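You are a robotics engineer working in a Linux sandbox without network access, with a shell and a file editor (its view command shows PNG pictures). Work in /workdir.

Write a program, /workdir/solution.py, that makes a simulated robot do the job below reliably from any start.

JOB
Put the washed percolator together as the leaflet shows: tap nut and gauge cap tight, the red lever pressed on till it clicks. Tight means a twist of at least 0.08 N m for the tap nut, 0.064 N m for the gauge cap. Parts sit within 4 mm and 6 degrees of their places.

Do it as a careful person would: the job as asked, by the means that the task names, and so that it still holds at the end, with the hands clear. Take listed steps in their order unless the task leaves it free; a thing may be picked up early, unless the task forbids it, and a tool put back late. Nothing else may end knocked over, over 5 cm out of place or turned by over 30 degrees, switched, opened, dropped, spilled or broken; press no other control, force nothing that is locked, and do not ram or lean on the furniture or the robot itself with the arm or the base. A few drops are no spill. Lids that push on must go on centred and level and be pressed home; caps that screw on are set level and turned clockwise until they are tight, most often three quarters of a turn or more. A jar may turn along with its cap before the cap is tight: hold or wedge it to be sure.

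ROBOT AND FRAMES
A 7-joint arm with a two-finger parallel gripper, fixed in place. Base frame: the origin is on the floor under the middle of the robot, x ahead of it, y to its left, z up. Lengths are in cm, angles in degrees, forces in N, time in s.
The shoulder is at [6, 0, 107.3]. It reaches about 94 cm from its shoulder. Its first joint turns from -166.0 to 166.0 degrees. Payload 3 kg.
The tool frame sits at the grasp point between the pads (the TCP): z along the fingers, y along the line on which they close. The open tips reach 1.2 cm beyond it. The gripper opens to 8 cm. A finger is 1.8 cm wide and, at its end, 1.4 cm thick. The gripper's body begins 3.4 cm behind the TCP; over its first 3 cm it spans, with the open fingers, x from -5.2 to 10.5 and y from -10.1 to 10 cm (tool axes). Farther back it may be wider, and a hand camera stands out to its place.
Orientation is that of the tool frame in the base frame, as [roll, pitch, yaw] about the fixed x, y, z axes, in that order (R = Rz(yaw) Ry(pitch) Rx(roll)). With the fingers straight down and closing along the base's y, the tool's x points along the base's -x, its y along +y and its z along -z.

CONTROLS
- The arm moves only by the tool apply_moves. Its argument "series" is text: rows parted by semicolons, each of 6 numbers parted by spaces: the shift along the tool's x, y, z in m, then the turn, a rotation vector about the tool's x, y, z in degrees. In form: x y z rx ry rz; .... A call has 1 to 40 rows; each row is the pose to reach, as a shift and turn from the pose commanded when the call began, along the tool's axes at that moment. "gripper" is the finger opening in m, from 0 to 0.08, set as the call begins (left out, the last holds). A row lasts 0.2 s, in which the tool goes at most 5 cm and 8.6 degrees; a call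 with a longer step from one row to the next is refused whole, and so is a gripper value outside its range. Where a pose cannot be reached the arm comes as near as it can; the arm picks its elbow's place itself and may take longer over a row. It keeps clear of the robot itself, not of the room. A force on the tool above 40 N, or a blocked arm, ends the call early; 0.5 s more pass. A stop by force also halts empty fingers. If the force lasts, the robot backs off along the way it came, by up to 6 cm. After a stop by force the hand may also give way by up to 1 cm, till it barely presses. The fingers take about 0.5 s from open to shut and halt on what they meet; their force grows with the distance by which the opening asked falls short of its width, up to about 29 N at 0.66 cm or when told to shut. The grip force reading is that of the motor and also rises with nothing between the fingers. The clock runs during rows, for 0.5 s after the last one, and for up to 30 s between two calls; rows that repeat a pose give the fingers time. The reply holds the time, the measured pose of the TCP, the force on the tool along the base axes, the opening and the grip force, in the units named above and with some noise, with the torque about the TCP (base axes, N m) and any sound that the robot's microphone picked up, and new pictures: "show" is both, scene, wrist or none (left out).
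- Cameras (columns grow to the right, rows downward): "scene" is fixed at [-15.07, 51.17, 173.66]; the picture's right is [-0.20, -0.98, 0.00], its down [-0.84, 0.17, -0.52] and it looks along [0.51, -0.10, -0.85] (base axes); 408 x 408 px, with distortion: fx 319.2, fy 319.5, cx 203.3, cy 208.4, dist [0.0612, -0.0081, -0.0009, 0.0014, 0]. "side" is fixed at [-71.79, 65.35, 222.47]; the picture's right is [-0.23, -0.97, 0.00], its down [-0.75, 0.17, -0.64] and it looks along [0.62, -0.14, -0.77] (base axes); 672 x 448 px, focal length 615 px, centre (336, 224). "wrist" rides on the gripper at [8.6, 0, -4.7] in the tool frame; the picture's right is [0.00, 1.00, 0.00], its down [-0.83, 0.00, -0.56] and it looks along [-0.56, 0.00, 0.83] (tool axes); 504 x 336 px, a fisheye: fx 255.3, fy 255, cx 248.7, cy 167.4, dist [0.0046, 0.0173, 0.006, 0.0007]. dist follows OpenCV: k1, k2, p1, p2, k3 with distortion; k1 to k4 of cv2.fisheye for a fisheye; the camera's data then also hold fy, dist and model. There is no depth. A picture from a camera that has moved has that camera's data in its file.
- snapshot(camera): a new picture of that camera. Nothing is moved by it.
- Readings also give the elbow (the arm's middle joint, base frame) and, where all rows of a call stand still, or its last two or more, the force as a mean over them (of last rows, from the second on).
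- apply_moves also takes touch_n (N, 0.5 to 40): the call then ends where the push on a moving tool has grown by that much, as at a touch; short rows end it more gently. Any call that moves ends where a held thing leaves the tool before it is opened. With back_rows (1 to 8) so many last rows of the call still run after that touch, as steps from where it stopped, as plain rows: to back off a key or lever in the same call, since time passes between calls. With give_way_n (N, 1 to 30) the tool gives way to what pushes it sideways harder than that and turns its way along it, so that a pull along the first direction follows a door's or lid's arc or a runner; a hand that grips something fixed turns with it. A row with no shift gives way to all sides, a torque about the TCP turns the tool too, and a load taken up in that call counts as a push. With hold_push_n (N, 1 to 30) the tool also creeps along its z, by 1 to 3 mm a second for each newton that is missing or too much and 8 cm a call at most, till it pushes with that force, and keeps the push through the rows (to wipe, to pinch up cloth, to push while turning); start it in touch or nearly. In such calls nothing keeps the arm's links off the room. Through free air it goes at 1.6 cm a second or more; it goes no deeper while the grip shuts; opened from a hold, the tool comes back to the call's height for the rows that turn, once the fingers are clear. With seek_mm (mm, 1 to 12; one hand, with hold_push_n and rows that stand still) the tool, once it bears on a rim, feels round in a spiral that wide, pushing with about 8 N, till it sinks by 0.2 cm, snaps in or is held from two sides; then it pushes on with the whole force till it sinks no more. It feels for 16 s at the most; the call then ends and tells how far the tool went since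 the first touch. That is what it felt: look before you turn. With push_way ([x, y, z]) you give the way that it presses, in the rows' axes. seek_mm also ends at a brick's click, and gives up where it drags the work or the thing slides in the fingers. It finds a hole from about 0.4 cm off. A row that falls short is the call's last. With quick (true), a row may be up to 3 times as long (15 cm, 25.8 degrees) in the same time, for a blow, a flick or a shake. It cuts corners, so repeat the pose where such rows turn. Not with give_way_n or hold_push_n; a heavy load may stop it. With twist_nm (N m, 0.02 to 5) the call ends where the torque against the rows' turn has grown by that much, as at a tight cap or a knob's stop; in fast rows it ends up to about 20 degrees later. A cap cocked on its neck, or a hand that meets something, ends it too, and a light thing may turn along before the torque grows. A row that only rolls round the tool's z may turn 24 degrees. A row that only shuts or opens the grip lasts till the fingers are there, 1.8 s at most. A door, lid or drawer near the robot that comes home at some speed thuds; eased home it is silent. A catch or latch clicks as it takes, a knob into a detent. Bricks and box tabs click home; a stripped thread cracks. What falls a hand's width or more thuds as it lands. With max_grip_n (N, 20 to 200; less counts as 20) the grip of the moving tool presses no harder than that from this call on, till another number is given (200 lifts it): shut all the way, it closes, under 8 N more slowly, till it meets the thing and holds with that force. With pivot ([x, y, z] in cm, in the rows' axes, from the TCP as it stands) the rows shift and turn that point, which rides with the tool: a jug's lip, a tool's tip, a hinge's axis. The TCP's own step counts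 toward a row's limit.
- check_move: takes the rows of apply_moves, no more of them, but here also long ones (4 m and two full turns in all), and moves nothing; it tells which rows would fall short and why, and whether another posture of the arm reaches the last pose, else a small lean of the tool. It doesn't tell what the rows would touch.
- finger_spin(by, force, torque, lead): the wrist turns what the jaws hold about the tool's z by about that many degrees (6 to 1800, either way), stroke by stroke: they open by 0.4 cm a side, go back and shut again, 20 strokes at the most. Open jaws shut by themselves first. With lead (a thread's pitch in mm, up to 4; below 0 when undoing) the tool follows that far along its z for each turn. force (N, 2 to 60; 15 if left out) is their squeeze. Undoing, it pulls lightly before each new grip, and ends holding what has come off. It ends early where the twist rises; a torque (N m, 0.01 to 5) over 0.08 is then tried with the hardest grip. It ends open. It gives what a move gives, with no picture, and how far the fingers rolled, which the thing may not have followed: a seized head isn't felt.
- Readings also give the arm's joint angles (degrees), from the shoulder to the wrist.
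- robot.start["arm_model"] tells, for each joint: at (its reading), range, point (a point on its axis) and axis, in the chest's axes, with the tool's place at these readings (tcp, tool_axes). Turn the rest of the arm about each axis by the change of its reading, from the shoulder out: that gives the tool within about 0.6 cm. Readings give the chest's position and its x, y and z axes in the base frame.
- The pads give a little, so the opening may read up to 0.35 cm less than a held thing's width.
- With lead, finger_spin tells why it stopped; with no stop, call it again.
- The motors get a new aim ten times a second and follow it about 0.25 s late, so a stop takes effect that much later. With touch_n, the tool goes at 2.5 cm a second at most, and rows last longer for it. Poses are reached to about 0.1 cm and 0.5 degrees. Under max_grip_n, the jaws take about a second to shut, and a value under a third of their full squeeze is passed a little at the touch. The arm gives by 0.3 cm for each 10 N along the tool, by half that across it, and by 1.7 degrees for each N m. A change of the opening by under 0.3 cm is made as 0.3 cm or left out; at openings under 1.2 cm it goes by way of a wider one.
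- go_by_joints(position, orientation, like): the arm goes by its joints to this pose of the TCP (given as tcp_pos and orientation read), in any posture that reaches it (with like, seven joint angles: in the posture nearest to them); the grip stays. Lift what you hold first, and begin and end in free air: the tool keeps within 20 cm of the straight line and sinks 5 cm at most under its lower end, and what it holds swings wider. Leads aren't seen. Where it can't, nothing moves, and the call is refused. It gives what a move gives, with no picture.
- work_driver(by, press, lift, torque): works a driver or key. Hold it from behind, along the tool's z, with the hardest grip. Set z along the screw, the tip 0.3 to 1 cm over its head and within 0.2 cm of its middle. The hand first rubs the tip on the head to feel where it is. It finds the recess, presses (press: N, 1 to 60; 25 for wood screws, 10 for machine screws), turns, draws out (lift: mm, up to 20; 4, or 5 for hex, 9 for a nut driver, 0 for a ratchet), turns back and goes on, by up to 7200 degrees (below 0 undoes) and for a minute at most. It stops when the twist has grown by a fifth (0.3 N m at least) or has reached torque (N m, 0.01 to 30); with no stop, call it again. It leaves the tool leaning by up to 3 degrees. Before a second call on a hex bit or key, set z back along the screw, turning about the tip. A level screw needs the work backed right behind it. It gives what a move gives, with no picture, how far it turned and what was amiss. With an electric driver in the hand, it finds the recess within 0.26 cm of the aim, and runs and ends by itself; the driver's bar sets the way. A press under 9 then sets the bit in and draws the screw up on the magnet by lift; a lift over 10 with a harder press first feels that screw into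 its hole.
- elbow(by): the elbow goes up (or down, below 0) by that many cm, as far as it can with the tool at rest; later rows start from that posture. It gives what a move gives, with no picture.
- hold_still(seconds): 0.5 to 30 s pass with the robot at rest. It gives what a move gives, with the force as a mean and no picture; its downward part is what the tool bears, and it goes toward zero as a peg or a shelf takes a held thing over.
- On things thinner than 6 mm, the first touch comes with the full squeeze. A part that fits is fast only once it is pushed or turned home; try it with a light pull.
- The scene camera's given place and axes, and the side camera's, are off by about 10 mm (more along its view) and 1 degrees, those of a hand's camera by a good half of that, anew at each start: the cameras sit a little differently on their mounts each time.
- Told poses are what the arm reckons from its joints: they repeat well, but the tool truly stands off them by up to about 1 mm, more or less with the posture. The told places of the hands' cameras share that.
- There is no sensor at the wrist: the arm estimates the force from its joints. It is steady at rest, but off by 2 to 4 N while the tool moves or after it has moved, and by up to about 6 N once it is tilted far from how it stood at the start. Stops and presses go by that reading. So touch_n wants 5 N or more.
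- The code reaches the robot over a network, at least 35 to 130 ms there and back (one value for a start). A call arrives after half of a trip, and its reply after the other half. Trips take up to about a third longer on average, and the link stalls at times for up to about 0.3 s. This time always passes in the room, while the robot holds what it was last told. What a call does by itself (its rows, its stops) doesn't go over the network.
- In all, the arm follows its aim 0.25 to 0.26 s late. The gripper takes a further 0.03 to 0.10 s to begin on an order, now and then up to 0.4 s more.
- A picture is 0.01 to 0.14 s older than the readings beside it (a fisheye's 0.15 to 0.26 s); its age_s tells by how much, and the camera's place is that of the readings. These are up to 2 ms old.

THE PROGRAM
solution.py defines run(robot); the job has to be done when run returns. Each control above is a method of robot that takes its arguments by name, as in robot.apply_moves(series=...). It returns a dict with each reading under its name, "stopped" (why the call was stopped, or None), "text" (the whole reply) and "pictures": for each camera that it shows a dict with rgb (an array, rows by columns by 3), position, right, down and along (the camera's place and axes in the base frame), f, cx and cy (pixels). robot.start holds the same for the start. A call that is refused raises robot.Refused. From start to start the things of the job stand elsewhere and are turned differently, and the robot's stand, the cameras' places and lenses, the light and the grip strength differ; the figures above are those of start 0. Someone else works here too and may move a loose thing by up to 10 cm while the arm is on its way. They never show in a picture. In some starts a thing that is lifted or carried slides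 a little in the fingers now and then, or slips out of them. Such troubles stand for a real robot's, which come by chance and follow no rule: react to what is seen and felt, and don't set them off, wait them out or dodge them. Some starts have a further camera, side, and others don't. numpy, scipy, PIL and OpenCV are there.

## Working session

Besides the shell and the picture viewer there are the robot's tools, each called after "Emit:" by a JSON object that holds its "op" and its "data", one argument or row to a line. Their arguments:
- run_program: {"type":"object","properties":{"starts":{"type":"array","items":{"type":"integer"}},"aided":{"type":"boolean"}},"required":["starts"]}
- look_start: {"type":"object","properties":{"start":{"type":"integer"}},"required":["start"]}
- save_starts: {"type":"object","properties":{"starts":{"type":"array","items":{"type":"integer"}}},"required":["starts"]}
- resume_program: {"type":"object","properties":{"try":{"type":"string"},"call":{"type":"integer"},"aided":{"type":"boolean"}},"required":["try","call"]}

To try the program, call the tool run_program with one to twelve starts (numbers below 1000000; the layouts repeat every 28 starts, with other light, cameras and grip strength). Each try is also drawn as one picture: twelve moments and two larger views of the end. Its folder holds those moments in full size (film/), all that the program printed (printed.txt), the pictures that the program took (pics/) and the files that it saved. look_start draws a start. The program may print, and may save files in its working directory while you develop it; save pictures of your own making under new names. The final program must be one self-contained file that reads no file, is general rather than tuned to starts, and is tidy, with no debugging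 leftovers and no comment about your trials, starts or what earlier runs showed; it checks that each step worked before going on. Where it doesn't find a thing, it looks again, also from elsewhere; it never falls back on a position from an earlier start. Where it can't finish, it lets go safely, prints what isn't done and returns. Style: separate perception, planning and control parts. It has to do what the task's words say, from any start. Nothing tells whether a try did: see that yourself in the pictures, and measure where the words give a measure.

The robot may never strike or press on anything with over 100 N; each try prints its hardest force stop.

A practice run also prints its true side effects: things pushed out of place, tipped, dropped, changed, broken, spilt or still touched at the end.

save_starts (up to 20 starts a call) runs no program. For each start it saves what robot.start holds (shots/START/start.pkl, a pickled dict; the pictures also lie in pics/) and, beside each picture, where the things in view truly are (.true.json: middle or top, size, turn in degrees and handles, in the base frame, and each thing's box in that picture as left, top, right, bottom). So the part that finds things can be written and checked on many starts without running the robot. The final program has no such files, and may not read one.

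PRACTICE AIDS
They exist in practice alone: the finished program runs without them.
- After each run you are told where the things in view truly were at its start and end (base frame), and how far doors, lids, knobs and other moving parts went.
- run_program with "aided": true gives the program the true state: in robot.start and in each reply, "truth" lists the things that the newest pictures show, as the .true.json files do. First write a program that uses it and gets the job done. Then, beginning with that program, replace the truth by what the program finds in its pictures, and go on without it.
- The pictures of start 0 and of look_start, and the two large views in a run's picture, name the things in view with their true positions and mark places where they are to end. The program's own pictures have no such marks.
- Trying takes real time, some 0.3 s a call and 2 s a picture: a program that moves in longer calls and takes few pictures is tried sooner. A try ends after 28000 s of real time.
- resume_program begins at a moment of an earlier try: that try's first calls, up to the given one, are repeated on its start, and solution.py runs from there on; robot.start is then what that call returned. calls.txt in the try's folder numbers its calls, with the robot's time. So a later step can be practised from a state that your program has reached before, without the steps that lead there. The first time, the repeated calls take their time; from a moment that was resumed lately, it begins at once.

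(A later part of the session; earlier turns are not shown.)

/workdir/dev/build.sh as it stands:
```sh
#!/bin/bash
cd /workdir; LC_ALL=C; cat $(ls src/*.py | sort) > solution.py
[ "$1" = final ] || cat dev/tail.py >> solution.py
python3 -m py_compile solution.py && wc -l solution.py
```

Emit:
{"op": "run_program", "data": {
  "starts": [115,124,125,126,127,128,129,130,131,132],
  "aided": true
}}

```text
start 115: the program ran to its end; ended at 1659 s after 602 calls; force stops 0; side effects: none; picture: runs/046_start115/film.png
truly, at the start (base frame, cm): percolator middle [52.4, 2.1, 86.3], turned -90.0 degrees; tap plunger middle [36.7, 38.5, 76.4], turned -156.0 degrees; sight tube middle [45.4, -24.2, 83.1], turned -80.0 degrees; pump stem middle [67.9, -39.4, 82.4], turned 97.0 degrees; filter basket middle [63.5, -24.1, 77.3], turned -80.0 degrees; spreader plate middle [50.2, -37.3, 75.8], turned -80.0 degrees; percolator lid middle [58.0, 36.4, 77.5], turned 84.0 degrees; tap nut middle [42.2, 33.7, 75.7], turned -75.0 degrees; tap lever middle [35.5, 44.9, 74.9], turned -179.0 degrees; gauge cap middle [41.2, 24.7, 76.3], turned -171.0 degrees; teal parts tray middle [56.7, -30.9, 75.9], turned -80.0 degrees
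truly, at the end (base frame, cm): percolator middle [51.0, 0.4, 86.3], turned -90.0 degrees; tap plunger middle [37.9, 0.4, 85.8], turned -126.0 degrees; sight tube middle [45.8, -9.1, 91.9], turned -35.0 degrees; pump stem middle [55.4, 0.5, 89.6], turned 141.0 degrees; filter basket middle [55.4, 0.5, 91.7], turned -76.0 degrees; spreader plate middle [55.4, 0.5, 95.2], turned -37.0 degrees; percolator lid middle [55.3, 0.5, 100.4], turned 145.0 degrees; tap nut middle [37.9, 0.4, 86.1], turned -33.0 degrees; tap lever middle [37.9, 0.4, 89.4], turned -87.0 degrees; gauge cap middle [45.9, -9.1, 99.2], turned 148.0 degrees
gauge cap: it does not sit right
gauge cap: it does not sit right
gauge cap: it does not sit right
gauge cap: it does not sit right
gauge cap: it does not sit right
gauge cap: it does not sit right
gauge cap: it does not sit right
gauge cap: it does not sit right
spreader plate: the spreader plate is no longer where it was
The percolator is put together.

start 124: the program ran to its end; ended at 850 s after 351 calls; force stops 0; side effects: none; picture: runs/046_start124/film.png
truly, at the start (base frame, cm): percolator middle [48.0, 37.4, 86.3], turned -45.0 degrees; tap plunger middle [4.9, 56.9, 77.3], turned -178.0 degrees; sight tube middle [59.4, 10.6, 83.1], turned -35.0 degrees; pump stem middle [82.2, 19.9, 82.4], turned 55.0 degrees; filter basket middle [72.0, 23.6, 77.3], turned -35.0 degrees; spreader plate middle [72.1, 4.9, 75.8], turned -35.0 degrees; percolator lid middle [25.4, 64.3, 77.4], turned -36.0 degrees; tap nut middle [14.1, 51.8, 75.7], turned 53.0 degrees; tap lever middle [11.7, 56.8, 75.8], turned -98.0 degrees; gauge cap middle [23.7, 45.6, 76.3], turned -36.0 degrees; teal parts tray middle [72.1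, 14.0, 75.9], turned -35.0 degrees
truly, at the end (base frame, cm): percolator middle [48.0, 37.4, 86.3], turned -45.0 degrees; tap plunger middle [38.7, 28.1, 85.8], turned -163.0 degrees; sight tube middle [51.0, 27.0, 91.9], turned 25.0 degrees; pump stem middle [51.0, 40.5, 89.6], turned 85.0 degrees; filter basket middle [51.1, 40.6, 91.7], turned 26.0 degrees; spreader plate middle [51.0, 40.5, 95.2], turned 10.0 degrees; percolator lid middle [51.0, 40.6, 100.4], turned 24.0 degrees; tap nut middle [38.7, 28.1, 86.1], turned 96.0 degrees; tap lever middle [38.7, 28.1, 89.4], turned -44.0 degrees; gauge cap middle [51.1, 27.0, 99.2], turned 56.0 degrees
The percolator is put together.

start 125: the program ran to its end; ended at 944 s after 365 calls; force stops 0; side effects: none; picture: runs/046_start125/film.png
truly, at the start (base frame, cm): percolator middle [50.2, 40.7, 86.3], turned -44.0 degrees; tap plunger middle [12.3, 63.0, 77.3], turned 98.0 degrees; sight tube middle [59.0, 17.9, 83.1], turned -49.0 degrees; pump stem middle [88.0, 18.6, 82.4], turned 80.0 degrees; filter basket middle [74.4, 27.4, 77.3], turned -49.0 degrees; spreader plate middle [70.0, 9.3, 75.8], turned -49.0 degrees; percolator lid middle [32.4, 66.2, 77.4], turned -44.0 degrees; tap nut middle [18.6, 57.3, 75.7], turned -44.0 degrees; tap lever middle [16.9, 50.0, 75.7], turned -134.0 degrees; gauge cap middle [28.1, 48.0, 76.3], turned -44.0 degrees
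truly, at the end (base frame, cm): percolator middle [50.2, 40.4, 86.3], turned -45.0 degrees; tap plunger middle [41.0, 31.0, 85.8], turned 113.0 degrees; sight tube middle [53.3, 30.0, 91.9], turned 26.0 degrees; pump stem middle [61.7, 19.9, 76.1], turned -150.0 degrees; filter basket middle [74.4, 27.4, 77.3], turned -49.0 degrees; spreader plate middle [70.0, 9.3, 75.8], turned -49.0 degrees; percolator lid middle [32.4, 66.2, 77.4], turned -44.0 degrees; tap nut middle [40.9, 31.1, 86.1], turned 9.0 degrees; tap lever middle [41.0, 31.0, 89.4], turned -45.0 degrees; gauge cap middle [53.3, 30.0, 99.2], turned -74.0 degrees; teal parts tray middle [72.2, 18.2, 75.9], turned -49.0 degrees
pump stem: a part slipped out of the fingers
pump stem: there is no free way to the place
pump stem: there is no free way to the place
pump stem: there is no free way to the place
pump stem: there is no free way to the place
pump stem: there is no free way to the place
pump stem: there is no free way to the place
pump stem: there is no free way to the place
pump stem: there is no free way to the place
Stopped: the pump stem could not be fitted. Not done: pump stem, filter basket, spreader plate, percolator lid

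start 126: the program ran to its end; ended at 843 s after 327 calls; force stops 0; side effects: none; picture: runs/046_start126/film.png
truly, at the start (base frame, cm): percolator middle [59.9, -2.4, 86.3], turned -90.0 degrees; tap plunger middle [43.9, 40.7, 77.3], turned -106.0 degrees; sight tube middle [52.0, -27.2, 83.1], turned -87.0 degrees; pump stem middle [72.0, -44.0, 82.4], turned 98.0 degrees; filter basket middle [69.9, -29.3, 77.3], turned -87.0 degrees; spreader plate middle [55.2, -40.8, 75.8], turned -87.0 degrees; percolator lid middle [63.1, 30.5, 77.4], turned -84.0 degrees; tap nut middle [48.6, 30.9, 75.7], turned 21.0 degrees; tap lever middle [47.5, 25.7, 77.1], turned -84.0 degrees; gauge cap middle [47.9, 18.1, 76.3], turned 157.0 degrees; blue parts tray middle [58.4, 30.0, 74.5], turned -84.0 degrees
truly, at the end (base frame, cm): percolator middle [59.5, -2.7, 86.3], turned -90.0 degrees; tap plunger middle [46.4, -2.6, 85.8], turned -89.0 degrees; sight tube middle [54.3, -12.2, 91.9], turned -57.0 degrees; pump stem middle [63.9, -2.7, 89.6], turned 158.0 degrees; filter basket middle [63.9, -2.7, 91.7], turned -42.0 degrees; spreader plate middle [63.9, -2.7, 95.2], turned 16.0 degrees; percolator lid middle [63.9, -2.7, 100.4], turned -24.0 degrees; tap nut middle [46.4, -2.6, 86.1], turned 1.0 degrees; tap lever middle [46.4, -2.6, 89.4], turned -89.0 degrees; gauge cap middle [54.3, -12.2, 99.2], turned 114.0 degrees
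The percolator is put together.

start 127: the program ran to its end; ended at 912 s after 364 calls; force stops 0; side effects: none; picture: runs/046_start127/film.png
truly, at the start (base frame, cm): percolator middle [54.7, 44.6, 86.3], turned -43.0 degrees; tap plunger middle [17.1, 66.0, 77.2], turned 151.0 degrees; sight tube middle [67.6, 20.4, 83.1], turned -42.0 degrees; pump stem middle [91.3, 21.5, 82.4], turned -18.0 degrees; filter basket middle [81.8, 31.5, 77.3], turned -42.0 degrees; spreader plate middle [79.5, 13.0, 75.8], turned -42.0 degrees; percolator lid middle [34.4, 67.5, 77.4], turned -43.0 degrees; tap nut middle [22.0, 57.9, 75.7], turned 41.0 degrees; tap lever middle [25.3, 52.0, 75.8], turned -108.0 degrees; gauge cap middle [33.1, 48.9, 76.3], turned -81.0 degrees
truly, at the end (base frame, cm): percolator middle [54.7, 44.5, 86.3], turned -43.0 degrees; tap plunger middle [45.7, 34.8, 85.8], turned -178.0 degrees; sight tube middle [58.0, 34.1, 91.9], turned -25.0 degrees; pump stem middle [57.6, 47.7, 89.6], turned -32.0 degrees; filter basket middle [57.6, 47.7, 91.7], turned 23.0 degrees; spreader plate middle [57.6, 47.7, 95.2], turned 5.0 degrees; percolator lid middle [57.5, 47.7, 100.4], turned 34.0 degrees; tap nut middle [45.7, 34.9, 86.1], turned 126.0 degrees; tap lever middle [45.7, 34.8, 89.4], turned -43.0 degrees; gauge cap middle [58.1, 34.2, 99.2], turned -93.0 degrees
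The percolator is put together.

start 128: the program ran to its end; ended at 960 s after 407 calls; force stops 0; side effects: none; picture: runs/046_start128/film.png
truly, at the start (base frame, cm): percolator middle [51.6, 33.9, 86.3], turned -45.0 degrees; tap plunger middle [7.6, 53.2, 76.4], turned -178.0 degrees; sight tube middle [58.7, 10.6, 83.1], turned -45.0 degrees; filter basket middle [73.4, 21.1, 77.3], turned -45.0 degrees; spreader plate middle [70.1, 2.7, 75.8], turned -45.0 degrees; percolator lid middle [32.7, 57.5, 77.4], turned -45.0 degrees; tap nut middle [15.3, 52.1, 75.7], turned -28.0 degrees; tap lever middle [25.0, 46.7, 75.8], turned 57.0 degrees; gauge cap middle [26.9, 37.2, 76.3], turned -146.0 degrees; blue parts tray middle [29.3, 54.1, 74.5], turned -45.0 degrees; percolator leaflet middle [41.5, 82.7, 87.3], turned -44.0 degrees
truly, at the end (base frame, cm): percolator middle [51.5, 33.8, 86.3], turned -45.0 degrees; tap plunger middle [42.2, 24.5, 85.8], turned -134.0 degrees; sight tube middle [54.5, 23.4, 91.9], turned 15.0 degrees; filter basket middle [54.5, 36.9, 91.7], turned 0.0 degrees; spreader plate middle [54.5, 36.9, 95.2], turned 15.0 degrees; percolator lid middle [54.6, 36.9, 100.4], turned 29.0 degrees; tap nut middle [42.2, 24.5, 86.1], turned 73.0 degrees; tap lever middle [42.2, 24.5, 89.4], turned -45.0 degrees; gauge cap middle [54.6, 23.4, 99.2], turned -55.0 degrees
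tap nut: the tap nut is no longer where it was
The percolator is put together.

start 129: the program ran to its end; ended at 908 s after 332 calls; force stops 0; side effects: none; picture: runs/046_start129/film.png
truly, at the start (base frame, cm): percolator middle [43.7, 39.7, 86.3], turned -44.0 degrees; tap plunger middle [3.0, 58.7, 77.3], turned -151.0 degrees; sight tube middle [51.6, 17.7, 83.1], turned -45.0 degrees; pump stem middle [84.5, 24.7, 81.6], turned 166.0 degrees; filter basket middle [66.3, 28.1, 77.3], turned -45.0 degrees; spreader plate middle [63.1, 9.8, 75.8], turned -45.0 degrees; percolator lid middle [23.5, 65.0, 77.4], turned -48.0 degrees; tap nut middle [9.4, 54.3, 75.7], turned -140.0 degrees; tap lever middle [6.8, 60.4, 75.8], turned -116.0 degrees; gauge cap middle [18.2, 47.1, 76.3], turned -48.0 degrees; blue parts tray middle [20.0, 61.8, 74.5], turned -48.0 degrees
truly, at the end (base frame, cm): percolator middle [43.6, 39.3, 86.3], turned -44.0 degrees; tap plunger middle [34.5, 29.9, 85.8], turned -135.0 degrees; sight tube middle [46.8, 29.0, 91.9], turned -28.0 degrees; pump stem middle [46.6, 42.4, 89.6], turned 135.0 degrees; filter basket middle [46.6, 42.4, 91.7], turned -59.0 degrees; spreader plate middle [46.5, 42.4, 95.2], turned 16.0 degrees; percolator lid middle [46.6, 42.5, 100.4], turned 13.0 degrees; tap nut middle [34.5, 29.9, 86.1], turned -55.0 degrees; tap lever middle [34.5, 29.9, 89.4], turned 136.0 degrees; gauge cap middle [46.8, 29.0, 99.2], turned -75.0 degrees
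The percolator is put together.

start 130: the program ran to its end; ended at 961 s after 385 calls; force stops 0; side effects: none; picture: runs/046_start130/film.png
truly, at the start (base frame, cm): percolator middle [51.6, 48.0, 86.3], turned -45.0 degrees; tap plunger middle [14.0, 59.4, 76.4], turned -32.0 degrees; sight tube middle [60.8, 25.5, 83.1], turned -41.0 degrees; pump stem middle [87.5, 29.4, 82.4], turned -41.0 degrees; filter basket middle [74.8, 36.9, 77.3], turned -41.0 degrees; spreader plate middle [72.8, 18.4, 75.8], turned -41.0 degrees; percolator lid middle [31.7, 73.3, 77.4], turned -46.0 degrees; tap nut middle [19.5, 64.7, 75.7], turned -126.0 degrees; tap lever middle [26.5, 46.4, 75.0], turned -40.0 degrees; gauge cap middle [26.9, 55.2, 76.3], turned -46.0 degrees
truly, at the end (base frame, cm): percolator middle [51.5, 47.9, 86.3], turned -45.0 degrees; tap plunger middle [42.1, 38.6, 85.8], turned 2.0 degrees; sight tube middle [54.5, 37.5, 91.9], turned 18.0 degrees; pump stem middle [54.6, 50.9, 89.6], turned -50.0 degrees; filter basket middle [54.5, 50.9, 91.7], turned 0.0 degrees; spreader plate middle [54.5, 50.9, 95.2], turned 4.0 degrees; percolator lid middle [54.5, 50.9, 100.4], turned 13.0 degrees; tap nut middle [42.2, 38.7, 86.1], turned -40.0 degrees; tap lever middle [42.1, 38.6, 89.4], turned -45.0 degrees; gauge cap middle [54.5, 37.5, 99.2], turned 33.0 degrees
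pump stem: a part slipped out of the fingers
The percolator is put together.

start 131: the program ran to its end; ended at 1074 s after 415 calls; force stops 0; side effects: none; picture: runs/046_start131/film.png
truly, at the start (base frame, cm): percolator middle [70.4, -7.5, 86.3], turned -90.0 degrees; tap plunger middle [55.2, 41.1, 75.0], turned -20.0 degrees; sight tube middle [62.8, -30.9, 83.1], turned -98.0 degrees; pump stem middle [83.6, -48.8, 82.4], turned -118.0 degrees; filter basket middle [80.0, -36.4, 77.3], turned -98.0 degrees; spreader plate middle [63.3, -44.8, 75.8], turned -98.0 degrees; percolator lid middle [75.3, 26.1, 77.5], turned 67.0 degrees; tap nut middle [55.8, 28.6, 75.7], turned 7.0 degrees; tap lever middle [50.5, 13.6, 74.9], turned -153.0 degrees; gauge cap middle [58.5, 22.0, 76.3], turned 44.0 degrees
truly, at the end (base frame, cm): percolator middle [70.4, -7.6, 86.3], turned -90.0 degrees; tap plunger middle [57.2, -7.6, 85.8], turned -14.0 degrees; sight tube middle [65.2, -17.1, 91.9], turned -68.0 degrees; pump stem middle [74.7, -7.5, 89.6], turned -72.0 degrees; filter basket middle [74.7, -7.5, 91.7], turned -47.0 degrees; spreader plate middle [74.7, -7.4, 95.2], turned -50.0 degrees; percolator lid middle [74.7, -7.6, 100.4], turned 143.0 degrees; tap nut middle [57.2, -7.6, 86.1], turned 105.0 degrees; tap lever middle [57.2, -7.6, 89.4], turned -90.0 degrees; gauge cap middle [65.2, -17.1, 99.2], turned 20.0 degrees
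The percolator is put together.

start 132: the program ran to its end; ended at 874 s after 360 calls; force stops 0; side effects: none; picture: runs/046_start132/film.png
truly, at the start (base frame, cm): percolator middle [48.0, 30.4, 86.3], turned -45.0 degrees; tap plunger middle [9.8, 42.7, 77.2], turned 151.0 degrees; sight tube middle [59.8, 10.3, 83.1], turned -43.0 degrees; pump stem middle [82.8, 13.1, 82.4], turned 107.0 degrees; filter basket middle [74.0, 21.4, 77.3], turned -43.0 degrees; spreader plate middle [71.5, 2.9, 75.8], turned -43.0 degrees; percolator lid middle [24.9, 54.5, 77.4], turned 147.0 degrees; tap nut middle [11.3, 45.9, 75.7], turned -40.0 degrees; tap lever middle [15.0, 38.4, 76.0], turned 50.0 degrees; gauge cap middle [21.5, 37.2, 76.3], turned -40.0 degrees; blue parts tray middle [21.3, 52.0, 74.5], turned -40.0 degrees
truly, at the end (base frame, cm): percolator middle [48.0, 30.3, 86.3], turned -45.0 degrees; tap plunger middle [38.6, 21.0, 85.8], turned 165.0 degrees; sight tube middle [51.0, 19.9, 91.9], turned -12.0 degrees; pump stem middle [51.0, 33.3, 89.6], turned -179.0 degrees; filter basket middle [51.1, 33.3, 91.7], turned -10.0 degrees; spreader plate middle [50.9, 33.3, 95.2], turned 2.0 degrees; percolator lid middle [51.0, 33.3, 100.4], turned 130.0 degrees; tap nut middle [38.6, 21.0, 86.1], turned 44.0 degrees; tap lever middle [38.6, 21.0, 89.4], turned 134.0 degrees; gauge cap middle [51.0, 19.8, 99.2], turned -24.0 degrees
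sight tube: it slid to the finger tips
The percolator is put together.
```

```bash
cd /workdir; dev/build.sh final; awk '/fit tap nut/{f=1} /fit sight tube/{f=0} f' runs/046_start115/trace.txt | grep -vE 'finger.*by=44' | cut -c1-170 | head -60
```

```text
1821 solution.py
> fit tap nut #52
  = search tap nut 2v q0.86 [14.54 -31.63 0.81] t0.4 y180 truth [14.6 -31.6] z0.8 t0
  = plan_transfer 0.5 [14.55 -31.62 2.41] t180.0 y-113 5.4 [17.47 0.00 13.40] t180.0 y-113
  > pick tap nut #56
   #57 158s apply_ gripper=0.0535 [14.49 -32.08 9.08] F [-1 1 -0] w5.33 
   = confirm [0.07 -0.12 0.01]
   #63 168s apply_ touch_n=8 [14.47 -31.47 2.40] F [-0 0 0] w5.33 
   #64 170s apply_ gripper=0 [14.47 -31.47 2.42] F [-0 0 0] w4.07 
   = sight_held q0.89 [0.04 0.00 1.62] lean -0.3 side 0.0 was [0.03 0.00 1.58] lean -0.4 side 0.0 dz0.01 t0/0
  > aim tap nut #66
   #68 178s go_by_ [17.46 -0.01 25.92] F [-0 1 -1] w4.03 
   = sight_held q0.72 [0.04 0.01 1.63] lean 0.0 side -0.0 was [0.04 0.00 1.62] lean -0.3 side 0.0 dz0.01 t0/0
   = seat_shift [0.01 0.08 0.00]
  > insert tap nut #70
   #72 186s apply_ touch_n=8 [17.39 -0.08 13.43] F [0 2 -3] w4.03 TOUCH
   > screw tap nut #72
  = follow_pot [0.19 0.01 -0.00] t0.0 y0
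  = search_seat tap nut 2v q0.72 [17.52 0.00 11.23] t0.2 y-0 truth [17.5 -0.0] z11.2 t0
> fit tap lever #115
  = search tap lever 2v q0.73 [20.85 -45.14 1.32] t100.1 y90 truth [20.8 -42.9] z-0.5 t100
  = plan_transfer none
  > rearrange tap lever #119
   = tray_spots 8
   = plan_transfer 0.4 [20.84 -44.35 1.48] t180.0 y-100 2.0 [11.67 -37.77 2.25] t180.0 y-100
   > pick tap lever #123
    #124 384s apply_ gripper=0.0328 [21.67 -30.48 23.81] F [1 0 -1] w3.31 
    = confirm [0.02 0.02 0.00]
    #130 394s apply_ touch_n=8 [20.82 -44.40 2.30] F [-1 0 1] w3.31 TOUCH
    #131 395s apply_ gripper=0 [20.82 -44.40 2.31] F [-0 1 -1] w2.02 
    = sight_held q0.51 [-0.76 0.02 0.89] lean 100.5 side 0.0 was [-0.77 -0.00 0.97] lean 100.4 side 0.0 dz0.70 t100/100
   #135 405s apply_ touch_n=8 [11.66 -37.75 3.04] F [-0 -0 1] w2.02 TOUCH
   #136 406s apply_ gripper=0.0322 [11.71 -37.84 3.03] F [0 1 0] w3.20 
  = search tap lever 2v q0.82 [11.08 -37.27 2.19] t99.5 y-31 truth [13.0 -38.5] z0.3 t100
  = plan_transfer none
  > rearrange tap lever #141
   = tray_spots 8
   = plan_transfer 1.4 [14.04 -39.05 2.57] t128.0 y149 4.6 [10.88 -26.39 4.27] t136.5 y-120
   > pick tap lever #145
    #146 427s apply_ gripper=0.0328 [21.68 -30.49 23.77] F [-1 0 -1] w3.20 
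    = confirm [0.01 0.07 0.00]
    #152 439s apply_ touch_n=8 [14.09 -39.09 2.50] F [-1 3 -0] w3.20 
    #153 440s apply_ gripper=0 [14.10 -39.10 2.51] F [-2 3 -0] w1.94 
    = sight_held q0.93 [1.90 -0.01 2.95] lean -47.7 side -0.0 was [1.92 0.00 2.93] lean -47.7 side 0.0 dz0.69 t100/100
   #157 449s go_by_ [10.93 -26.41 11.31] F [0 1 -2] w1.91 
   #159 455s apply_ touch_n=8 [10.90 -26.32 4.59] F [-1 -0 1] w1.91 TOUCH
   #160 456s apply_ gripper=0.0311 [10.90 -26.32 4.59] F [-1 0 0] w3.10 
  #163 463s go_by_ [10.91 -27.06 23.05] F [-1 2 -0] w3.10 
  = search tap lever 2v q0.82 [10.35 -27.23 0.98] t0.4 y-120 truth [10.3 -27.3] z0.8 t0
  = plan_transfer 0.3 [10.33 -27.22 4.48] t180.0 y-100 3.2 [17.47 0.00 17.05] t180.0 y-100
  > pick tap lever #167
   #168 471s apply_ gripper=0.0328 [10.51 -27.49 11.00] F [-0 1 -0] w3.10 
   = confirm [-0.02 0.02 -0.00]
   #174 481s apply_ touch_n=8 [10.37 -27.27 4.58] F [-0 2 -0] w3.10 
   #175 482s apply_ gripper=0 [10.36 -27.27 4.56] F [-1 2 2] w1.94 
   = sight_held q0.74 [0.02 -0.00 3.67] lean -0.1 side 0.0 was [0.01 0.00 3.60] lean -0.0 side 0.0 dz0.13 t0/0
  > aim tap lever #177
   = sight_held q0.74 [0.02 -0.00 3.61] lean -0.1 side 0.0 was [0.02 -0.00 3.67] lean -0.1 side 0.0 dz0.11 t0/0
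   = seat_shift [-0.02 0.03 0.00]
  > insert tap lever #179
   #184 496s apply_ touch_n=8 [17.44 -0.02 17.14] F [-0 2 -1] w1.94 
```

```bash
cd /workdir; awk '/fit gauge cap/{f=1} /fit pump stem/{f=0} f' runs/046_start115/trace.txt | grep -E 'search_seat|follow_pot|finger|TOUCH|calibrate [0-9]|seat_shift|confirm' | cut -c1-150 | head -44; grep -E 'search_seat|follow_pot|calibrate [0-9]' runs/046_start115/trace.txt | head -9 | cut -c1-130; echo; awk '/fit pump stem/{f=1} f' runs/046_start125/trace.txt | grep -v 'go_by' | cut -c1-150 | sed -n 5,42p
```

```text
   = confirm [0.01 0.01 -0.00]
   = seat_shift [-0.02 0.00 0.00]
    #240 601s apply_ touch_n=8 [9.59 9.54 26.87] F [0 3 0] w2.92 TOUCH
    #241 621s finger by=120 force=22 torque=0.14 lead=3 [9.56 9.53 26.76] F [-1 1 0] w4.50 
    #243 643s finger by=120 force=22 torque=0.14 lead=3 [9.60 9.57 26.67] F [0 1 -0] w4.50 
    #245 664s finger by=120 force=22 torque=0.14 lead=3 [10.38 9.79 26.63] F [0 1 -0] w4.46 
    #247 687s finger by=120 force=22 torque=0.14 lead=3 [9.99 9.96 26.37] F [1 1 -0] w4.57 
    #249 710s finger by=120 force=22 torque=0.14 lead=3 [9.97 10.10 26.36] F [0 1 -1] w4.54 
    #251 739s finger by=120 force=22 torque=0.14 lead=3 [10.02 10.41 25.97] F [1 1 -0] w4.54 the twist at the wrist rose to the torque asked for finge
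    #253 760s finger by=120 force=22 torque=0.14 lead=3 [10.50 10.05 26.04] F [-1 2 -1] w4.43 the twist at the wrist rose to the torque asked for fing
  = follow_pot none
  = search_seat gauge cap 2v q0.71 [10.17 10.44 23.70] t2.0 y59 truth [10.3 10.5] z23.6 t0
  = follow_pot none
  = search_seat gauge cap 2v q0.71 [10.17 10.46 23.68] t1.7 y29 truth [10.3 10.5] z23.6 t0
   = confirm [0.00 -0.00 0.00]
    #273 798s apply_ touch_n=8 [10.28 10.50 26.31] F [0 1 1] w2.88 TOUCH
    #274 816s finger by=120 force=22 torque=0.14 lead=3 [10.28 10.48 26.28] F [1 1 -0] w4.50 the twist at the wrist rose to the torque asked for finge
    #276 837s finger by=120 force=22 torque=0.14 lead=3 [10.27 10.51 26.26] F [1 1 0] w4.50 the twist at the wrist rose to the torque asked for finger
  = follow_pot none
  = search_seat gauge cap 2v q0.68 [10.19 10.51 23.71] t1.0 y29 truth [10.3 10.5] z23.6 t0
  = follow_pot none
  = search_seat gauge cap 2v q0.69 [10.18 10.49 23.71] t1.6 y29 truth [10.3 10.5] z23.6 t0
   = confirm [0.00 0.06 -0.00]
    #296 875s apply_ touch_n=8 [10.26 10.49 26.36] F [-1 2 1] w2.92 TOUCH
    #297 893s finger by=120 force=22 torque=0.14 lead=3 [10.29 10.50 26.33] F [-0 0 0] w4.50 the twist at the wrist rose to the torque asked for finge
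    #299 913s finger by=120 force=22 torque=0.14 lead=3 [10.30 10.53 26.21] F [0 1 -1] w4.50 the twist at the wrist rose to the torque asked for finge
  = follow_pot none
  = search_seat gauge cap 2v q0.70 [10.24 10.54 23.66] t0.5 y29 truth [10.3 10.5] z23.6 t0
  = follow_pot none
  = search_seat gauge cap 2v q0.70 [10.20 10.54 23.67] t1.1 y59 truth [10.3 10.5] z23.6 t0
   = confirm [-0.00 0.02 0.00]
    #319 951s apply_ touch_n=8 [10.26 10.51 26.29] F [1 1 0] w2.88 TOUCH
    #320 969s finger by=120 force=22 torque=0.14 lead=3 [10.29 10.54 26.29] F [-1 2 -0] w4.50 the twist at the wrist rose to the torque asked for fing
    #322 990s finger by=120 force=22 torque=0.14 lead=3 [10.35 10.49 26.23] F [0 1 -0] w4.50 the twist at the wrist rose to the torque asked for finge
  = follow_pot none
  = search_seat gauge cap 2v q0.69 [10.24 10.51 23.67] t1.4 y89 truth [10.3 10.5] z23.6 t0
  = follow_pot none
  = search_seat gauge cap 2v q0.75 [10.25 10.54 23.65] t0.5 y89 truth [10.3 10.5] z23.6 t0
   = confirm [-0.03 -0.05 0.00]
    #342 1029s apply_ touch_n=8 [10.32 10.64 26.28] F [-1 1 0] w2.88 TOUCH
    #343 1046s finger by=120 force=22 torque=0.14 lead=3 [10.26 10.60 26.27] F [-0 1 -0] w4.50 the twist at the wrist rose to the torque asked for fin
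    #345 1067s finger by=120 force=22 torque=0.14 lead=3 [10.30 10.59 26.27] F [-0 1 -1] w4.50 the twist at the wrist rose to the torque asked for fin
  = follow_pot none
  = search_seat gauge cap 2v q0.75 [10.26 10.57 23.68] t0.9 y89 truth [10.3 10.6] z23.6 t0
= calibrate 8 views q0.72 [56.73 2.10 74.03] t0.0 y-180
  = follow_pot [-0.06 -0.01 -0.00] t0.0 y-0
  = search_seat tap plunger 2v q0.84 [17.55 -0.03 9.37] t0.0 y0 truth [17.6 0.0] z9.4 t0
  = follow_pot [0.19 0.01 -0.00] t0.0 y0
  = search_seat tap nut 2v q0.72 [17.52 0.00 11.23] t0.2 y-0 truth [17.5 -0.0] z11.2 t0
  = follow_pot none
  = search_seat tap lever 2v q0.78 [17.60 -0.04 13.30] t0.3 y1 truth [17.6 -0.0] z13.1 t0
  = follow_pot [0.11 -0.01 -0.00] t0.0 y0
  = search_seat sight tube 2v q0.62 [9.16 9.46 9.52] t1.4 y-0 truth [9.6 9.5] z9.6 t0

   #260 725s apply_ gripper=0.022 [-4.91 35.13 19.84] F [0 -0 1] w2.21 
   = confirm [-0.07 -0.07 -0.00]
   #266 739s apply_ touch_n=8 [-6.49 42.28 14.51] F [1 1 3] w2.21 
   #267 740s apply_ gripper=0 [-6.49 42.27 14.53] F [1 1 3] w0.94 
   = sight_held q0.80 [-3.56 -0.02 13.28] lean 15.0 side 0.2 was [-3.51 -0.00 13.27] lean 14.8 side 0.0 dz-0.04 t0/0
  > aim pump stem #269
   #270 747s apply_ [-2.16 13.33 40.38] F [1 0 1] w0.00 stopped in row 19: the held thing left the tool; the commanded pose is heard: thud
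   !! aim a part slipped out of the fingers
  !! attempt a part slipped out of the fingers
 > recover  #270
  = follow_pot [0.01 -0.08 -0.00] t0.0 y-0
  = search_seat pump stem 2v q0.41 [0.01 0.15 7.73] t0.5 y0 truth [-1.8 15.3] z0.0 t0
  = search pump stem 2v q0.69 [-1.84 15.42 0.10] t0.1 y135 truth [-1.8 15.3] z0.0 t0
  = search pump stem 2v q0.78 [-1.83 15.45 0.01] t0.1 y135 truth [-1.8 15.3] z0.0 t0
  = plan_transfer none
  > rearrange pump stem #283
   = tray_spots 8
   = plan_transfer 10.7 [-1.84 15.72 15.06] t143.1 y-90 0.3 [13.15 -37.79 15.85] t143.0 y-105
   > pick pump stem #287
    #288 809s apply_ gripper=0.022 [15.83 -32.16 26.53] F [-1 -1 1] w2.21 
    = confirm [-0.01 0.00 0.00]
    #294 824s apply_ touch_n=8 [-1.79 15.68 15.10] F [-1 -1 -2] w2.21 
    #295 824s apply_ gripper=0 [-1.78 15.67 15.09] F [-1 -1 -2] w0.91 
    = sight_held q0.42 [-8.84 0.07 12.28] lean 36.8 side -0.1 was [-8.87 0.00 12.21] lean 37.0 side 0.0 dz-0.14 t0/0
   !! rearrange there is no free way to the place
  !! attempt there is no free way to the place
 > recover  #297
  > aim pump stem #298
   !! aim there is no free way to the place
  !! attempt there is no free way to the place
 > recover  #298
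 > recover  #299
 > recover  #309
 > recover  #319
 > recover  #329
 > recover  #339
 > recover  #349
 !! fit the pump stem could not be fitted
```

```bash
cd /workdir && ls src dev | head -80 && wc -l src/*.py && cat src/g_job.py
```

```text
dev:
bi.sh
build.sh
cal.pkl
cam0.py
circ.py
collect.py
data.py
fake.py
final_044.py
h0.npy
inject.py
kin.py
kin0.py
kin1.py
l1.py
l2.py
l3.py
l4.py
l5.py
l6.py
l7.py
lib0.py
mk_collect.py
mont.py
mount.py
old
p1.py
p10.py
p2.py
p3.py
p4.py
p5.py
p6.py
p7.py
p8.py
p9.py
parts.pkl
probe_rim.py
probe_tq.py
q1.py
resume.py
rp.py
src_bak_1
src_bak_2
summ.py
t1.py
t10.py
t11.py
t12.py
t13.py
t14.py
t15.py
t16.py
t17.py
t18.py
t19.py
t2.py
t20.py
t21.py
t3.py
t4.py
t5.py
t6.py
t7.py
t8.py
t9.py
tail.py
tf.sh
truth.py
v0.py
w0.py

src:
a_geometry.py
b_shapes.py
c_vision.py
d_planning.py
d_zgrasps.py
e_arm.py
  132 src/a_geometry.py
  192 src/b_shapes.py
  400 src/c_vision.py
  268 src/d_planning.py
  290 src/d_zgrasps.py
  100 src/e_arm.py
  160 src/f_eye.py
  279 src/g_job.py
 1821 total
# ======================================================================================
# Control: the job
# ======================================================================================

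TOUCH, PRESS = 8.0, 30.0
TIGHT_TWIST, PITCH = 0.14, 3.0    # N m, and mm for each turn
LEAST_HOLD = 0.8    # how much of a part's top the pads must cover
ATTEMPTS = 9
SEARCH = [np.zeros(3)] + [radius * heading(way) for radius, count in ((0.12, 5), (0.26, 8))
                          for way in np.arange(count) * 360 / count]


class Job:
    """The leaflet's steps."""

    def __init__(self, robot):
        self.robot, self.arm, self.scene = robot, Arm(robot), Scene()
        self.eye = Eye(robot, self.arm, self.scene)
        self.grip = None      # the held part's pose in the hand's frame
        self.source = None    # the way to set it back where it was taken

    # Taking and setting down

    def hold(self, part, grip):
        self.scene.held, self.grip = part, grip
        self.arm.load = moved_balls(balls(part), grip) if part else NO_LOAD

    def grasp(self, part, pose, take):
        arm, opening = self.arm, take.opening(part.opening)
        space = self.scene.space(without=part)
        self.scene.unlucky.append(take.hand)
        arm.jaws(opening)
        arm.travel(take.stations, space)
        seen = self.eye.confirm(part, pose)
        before, hand = (station.shifted(seen.p - pose.p) for station in take.stations[:2])
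        arm.settle(before)
        if arm.feel(hand, TOUCH) > (0.35 if pose.tilt < 30 else 1.2):
            arm.go(before, step=1.2)
            raise Trouble("the fingers met something on the way to it")
        grip = arm.pose.inverse() @ seen
        arm.jaws(0)
        if not (abs(arm.width - take.span) < 0.55 if take.span else
                any(abs(arm.width + 0.1 - width) < 0.3 for width in part.widths)):
            arm.jaws(opening)
            arm.go(before, step=1.2)
            raise Trouble("the fingers missed it")
        self.scene.unlucky.pop()
        del self.scene.poses[part]
        self.source = Option(0, [arm.pose.raised(5), arm.pose, before])
        self.hold(part, centred(grip))

    def pick(self, part, pose, take):
        self.grasp(part, pose, take)
        self.arm.go(self.arm.pose.shifted(take.stations[2].p - take.hand.p), step=1.2)
        self.check_hold()

    def check_hold(self):
        """Notes how the held part now sits in the fingers; returns the view past it."""
        part, view = self.scene.held, self.eye.view()
        if self.arm.width < min(part.widths) / 2:
            raise Trouble("it slipped out of the fingers")
        self.hold(part, sight_held(part, view, self.grip).pose)
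        return view.past(part.shape.moved(view.hand @ self.grip))

    def let_go(self):
        self.scene.poses[self.scene.held] = self.arm.pose @ self.grip
        self.hold(None, None)
        self.arm.jaws(self.arm.width + PLAY)

    def set_down(self, put):
        self.arm.travel(put.stations, self.scene.space())
        self.arm.feel(put.hand.raised(0.05), TOUCH)
        self.let_go()
        self.arm.go(put.stations[2], step=1.2)

    def rearrange(self, part, pose, choosy):
        """Brings a part that can't be fitted as it is nearer to standing upright on the blue tray."""
        scene = self.scene
        views, centre, _ = self.eye.overview(LEFT)
        spots = tray_spots(views, at_height(centre, scene.table + TRAY_FLOOR), min(3.0, part.radius + 2))
        space, near = scene.space(without=part), self.arm.q

        def to_stand(holds, limit=24):
            return plan_transfer(part, pose, holds, lambda grip: standings(part, grip, spots), space, near, limit)

        def to_lay(holds):
            places = list(beds(part, spots, space, near))
            return plan_transfer(part, pose, holds, lambda grip: layings(part, pose, grip, places), space, near)

        if pose.tilt < 30:
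            found = (to_stand(standing_holds(part, pose, 22 if part.wide else 45, False))
                     or to_stand(far_holds(part, pose)))
        elif level_distance(pose.p, scene.pot.p) < 5:
            found = to_stand(rim_holds(part, pose, scene.pot))
        else:
            on_tray = abs(part.lowest(pose) - scene.table - TRAY_FLOOR) < 0.3
            flat = pose.tilt > 84 and (on_tray or part.length > 6)
            found = (flat and to_stand(end_holds(part, pose), 5.5 if choosy else 24)
                     or to_lay(waist_holds(part, pose)) or to_stand(end_holds(part, pose))
                     or to_lay(waist_holds(part, pose, (0, -8, 8, -16, 16), (0, -10, 10, -20, 20))))
        if not found:
            raise Trouble("there is no way to take it")
        self.pick(part, pose, found[0])
        self.set_down(found[1])

    def take_to_fit(self, part, pose):
        """Takes a part so that it can be fitted; tells whether there was a way to."""
        if pose.tilt < 30:
            holds = standing_holds(part, pose, part.max_lean, True)
        else:
            holds = end_holds(part, pose) if part.max_lean > 40 else []
        plan = plan_transfer(part, pose, holds, lambda grip: seatings(self.scene, part, grip),
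                             self.scene.space(without=part), self.arm.q)
        if plan:
            self.pick(part, pose, plan[0])
            if pose.tilt < 30 and self.grip(part.length * UP)[2] > FINGER_TIP - LEAST_HOLD:
                self.set_down(self.source)
                raise Trouble("it slid to the finger tips")
        return bool(plan)

    def retake(self, part, pose):
        """Takes hold of a part again that stands on its seat, and leaves it there."""
        take = cheapest(retakes(self.scene, part, pose), self.scene.space(without=part), part.opening, self.arm.q)
        if not take:
            raise Trouble("there is no way to take it again")
        self.grasp(part, pose, take)

    def fetch(self, part, seen):
        """Ends with the part in the fingers, ready to be fitted; `seen` is its pose, if just seen."""
        for count in range(5):
            pose = seen if seen and count == 0 else self.eye.locate(part)
            either_end = part is TUBE and pose.tilt > 45
            if self.take_to_fit(part, pose) or either_end and self.take_to_fit(part, turned_over(part, pose)):
                return
            self.rearrange(part, pose, choosy=count == 0)
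        raise Trouble("it would not stand")

    # Fitting

    def aim(self, part):
        """Carries the held part over its seat; returns the hand's pose that sets it there."""
        scene, arm = self.scene, self.arm
        space = scene.space()
        put = cheapest(seatings(scene, part, self.grip), space, part.opening, arm.q)
        if not put:
            raise Trouble("there is no way to its seat")
        foot = (put.hand @ self.grip).p
        arm.travel(put.stations, space)
        view = self.check_hold()
        if part.site.any():
            foot = foot + seat_shift(scene.assembly().around(foot, 3), view)
        return placing(self.grip, foot, facing_of(put.hand))

    def insert(self, part, goal):
        """Lowers the held part to the goal, trying round about wherever it is held up."""
        arm, height = self.arm, part.heights[0] - part.heights[1] + 0.5
        arm.go(goal.raised(height))
        tries = iter(SEARCH)
        while (offset := next(tries, None)) is not None:
            arm.settle(goal.shifted(offset).raised(height))
            left = arm.feel(goal.shifted(offset), TOUCH, slow=1.2)
            if left < 0.5:
                return
            if left < height - 1.5:
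                goal, tries = goal.shifted(offset), iter(SEARCH[1:])
            height = left + 0.4
            arm.go(arm.pose.raised(0.5))
        raise Trouble("it does not go on")

    def screw(self, part, stroke):
        """Turns the held part clockwise until the twist has risen twice in a row."""
        arm, tight = self.arm, 0
        if "changed" not in arm.stopped:
            arm.feel(arm.pose.raised(-0.8), TOUCH, slow=1)
        start, self.scene.poses[part] = arm.pose, arm.pose @ self.grip
        thread = np.clip((start @ self.grip).p[2] - self.scene.seat(part, part.heights[2])[2], 0, 0.6)
        self.hold(None, None)
        for turned_by in np.arange(stroke, 1300, stroke):
            arm.note(self.robot.finger_spin(by=stroke, force=22, torque=TIGHT_TWIST, lead=PITCH))
            if arm.width < part.widths[0]:
                raise Trouble("the fingers lost it")
            tight = tight + 1 if "twist" in arm.stopped else 0
            arm.go(start.raised(-min(thread, turned_by / 360 * PITCH / 10)))
            if tight == 2:
                return
        raise Trouble("it does not get tight")

    def press(self, force):
        """Presses the held part down, and eases off again."""
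        self.arm.feel(self.arm.pose.raised(-1.8), force, slow=2)
        self.arm.go(self.arm.pose.raised(0.1))

    def secure(self, part):
        """Makes fast the part that is held on its seat, and leaves it."""
        arm = self.arm
        if part in (NUT, CAP):
            self.screw(part, STROKE if part is NUT else 120)
        else:
            if part in (LEVER, LID):
                self.press(PRESS if part is LEVER else 2 * TOUCH)
            self.let_go()
        if part is LEVER and not arm.clicks:
            raise Trouble("it did not click")
        arm.go(arm.pose.raised(4), step=1.2)

    def attempt(self, part):
        """Tries to fit a part from wherever it is, and looks whether that has worked."""
        scene, fastened = self.scene, part in (NUT, LEVER, CAP)
        pose = self.eye.on_seat(part) if not scene.held and scene.near_seat(part) else None
        if pose and not fastened and scene.sits_right(part, pose):
            return
        if pose and fastened and pose.tilt < 8:
            self.retake(part, pose)
        else:
            if not scene.held:
                self.fetch(part, pose)
            self.arm.clicks = 0
            self.insert(part, self.aim(part))
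        self.secure(part)
        pose = self.eye.on_seat(part)
        if not pose:
            raise Trouble("it is not on its seat")
        if not scene.sits_right(part, pose):
            raise Trouble("it does not sit right")

    def recover(self):
        """Notes whether the part is still held, and lifts the hand away."""
        arm, scene = self.arm, self.scene
        if scene.held and arm.width < min(scene.held.widths) / 2:
            scene.last_seen[scene.held] = arm.pose.p
            self.hold(None, None)
        arm.rows(line(arm.pose, above(arm.pose, arm.pose.p[2] + 4), 1.2))

    def fit(self, part):
        """Fits a part; after a mishap it goes on from what it then sees."""
        stuck = 0
        for _ in range(ATTEMPTS):
            try:
                if stuck > 1:
                    self.set_down(self.source)
                    self.eye.survey()
                self.attempt(part)
                return self.scene.fitted.append(part)
            except Trouble as trouble:
                print(f"{part.name}: {trouble}")
                self.recover()
                stuck = stuck + 1 if self.scene.held else 0
        raise Trouble(f"the {part.name} could not be fitted")

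    def assemble(self):
        self.eye.survey()
        self.eye.take_stock()
        for part in PARTS:
            self.fit(part)

    def give_up(self):
        """Sets what is held back where it was taken, if need be straight over the pot, and lifts the hand."""
        arm, scene = self.arm, self.scene
        with suppress(Trouble):
            if scene.held:
                self.set_down(self.source)
        with suppress(Trouble):
            if scene.held:
                height = max(arm.pose.p[2], scene.table + RIM_Z + scene.held.length + 6)
                arm.rows(polyline(arm.pose, [above(x, height) for x in (arm.pose, self.source.hand)]))
                arm.feel(self.source.stations[0], TOUCH)
                arm.feel(self.source.hand, TOUCH)
                self.let_go()
            self.recover()


def run(robot):
    job = Job(robot)
    try:
        job.assemble()
        print("The percolator is put together.")
    except Trouble as trouble:
        job.give_up()
        print(f"Stopped: {trouble}. Not done:", ", ".join(p.name for p in PARTS if p not in job.scene.fitted))
```

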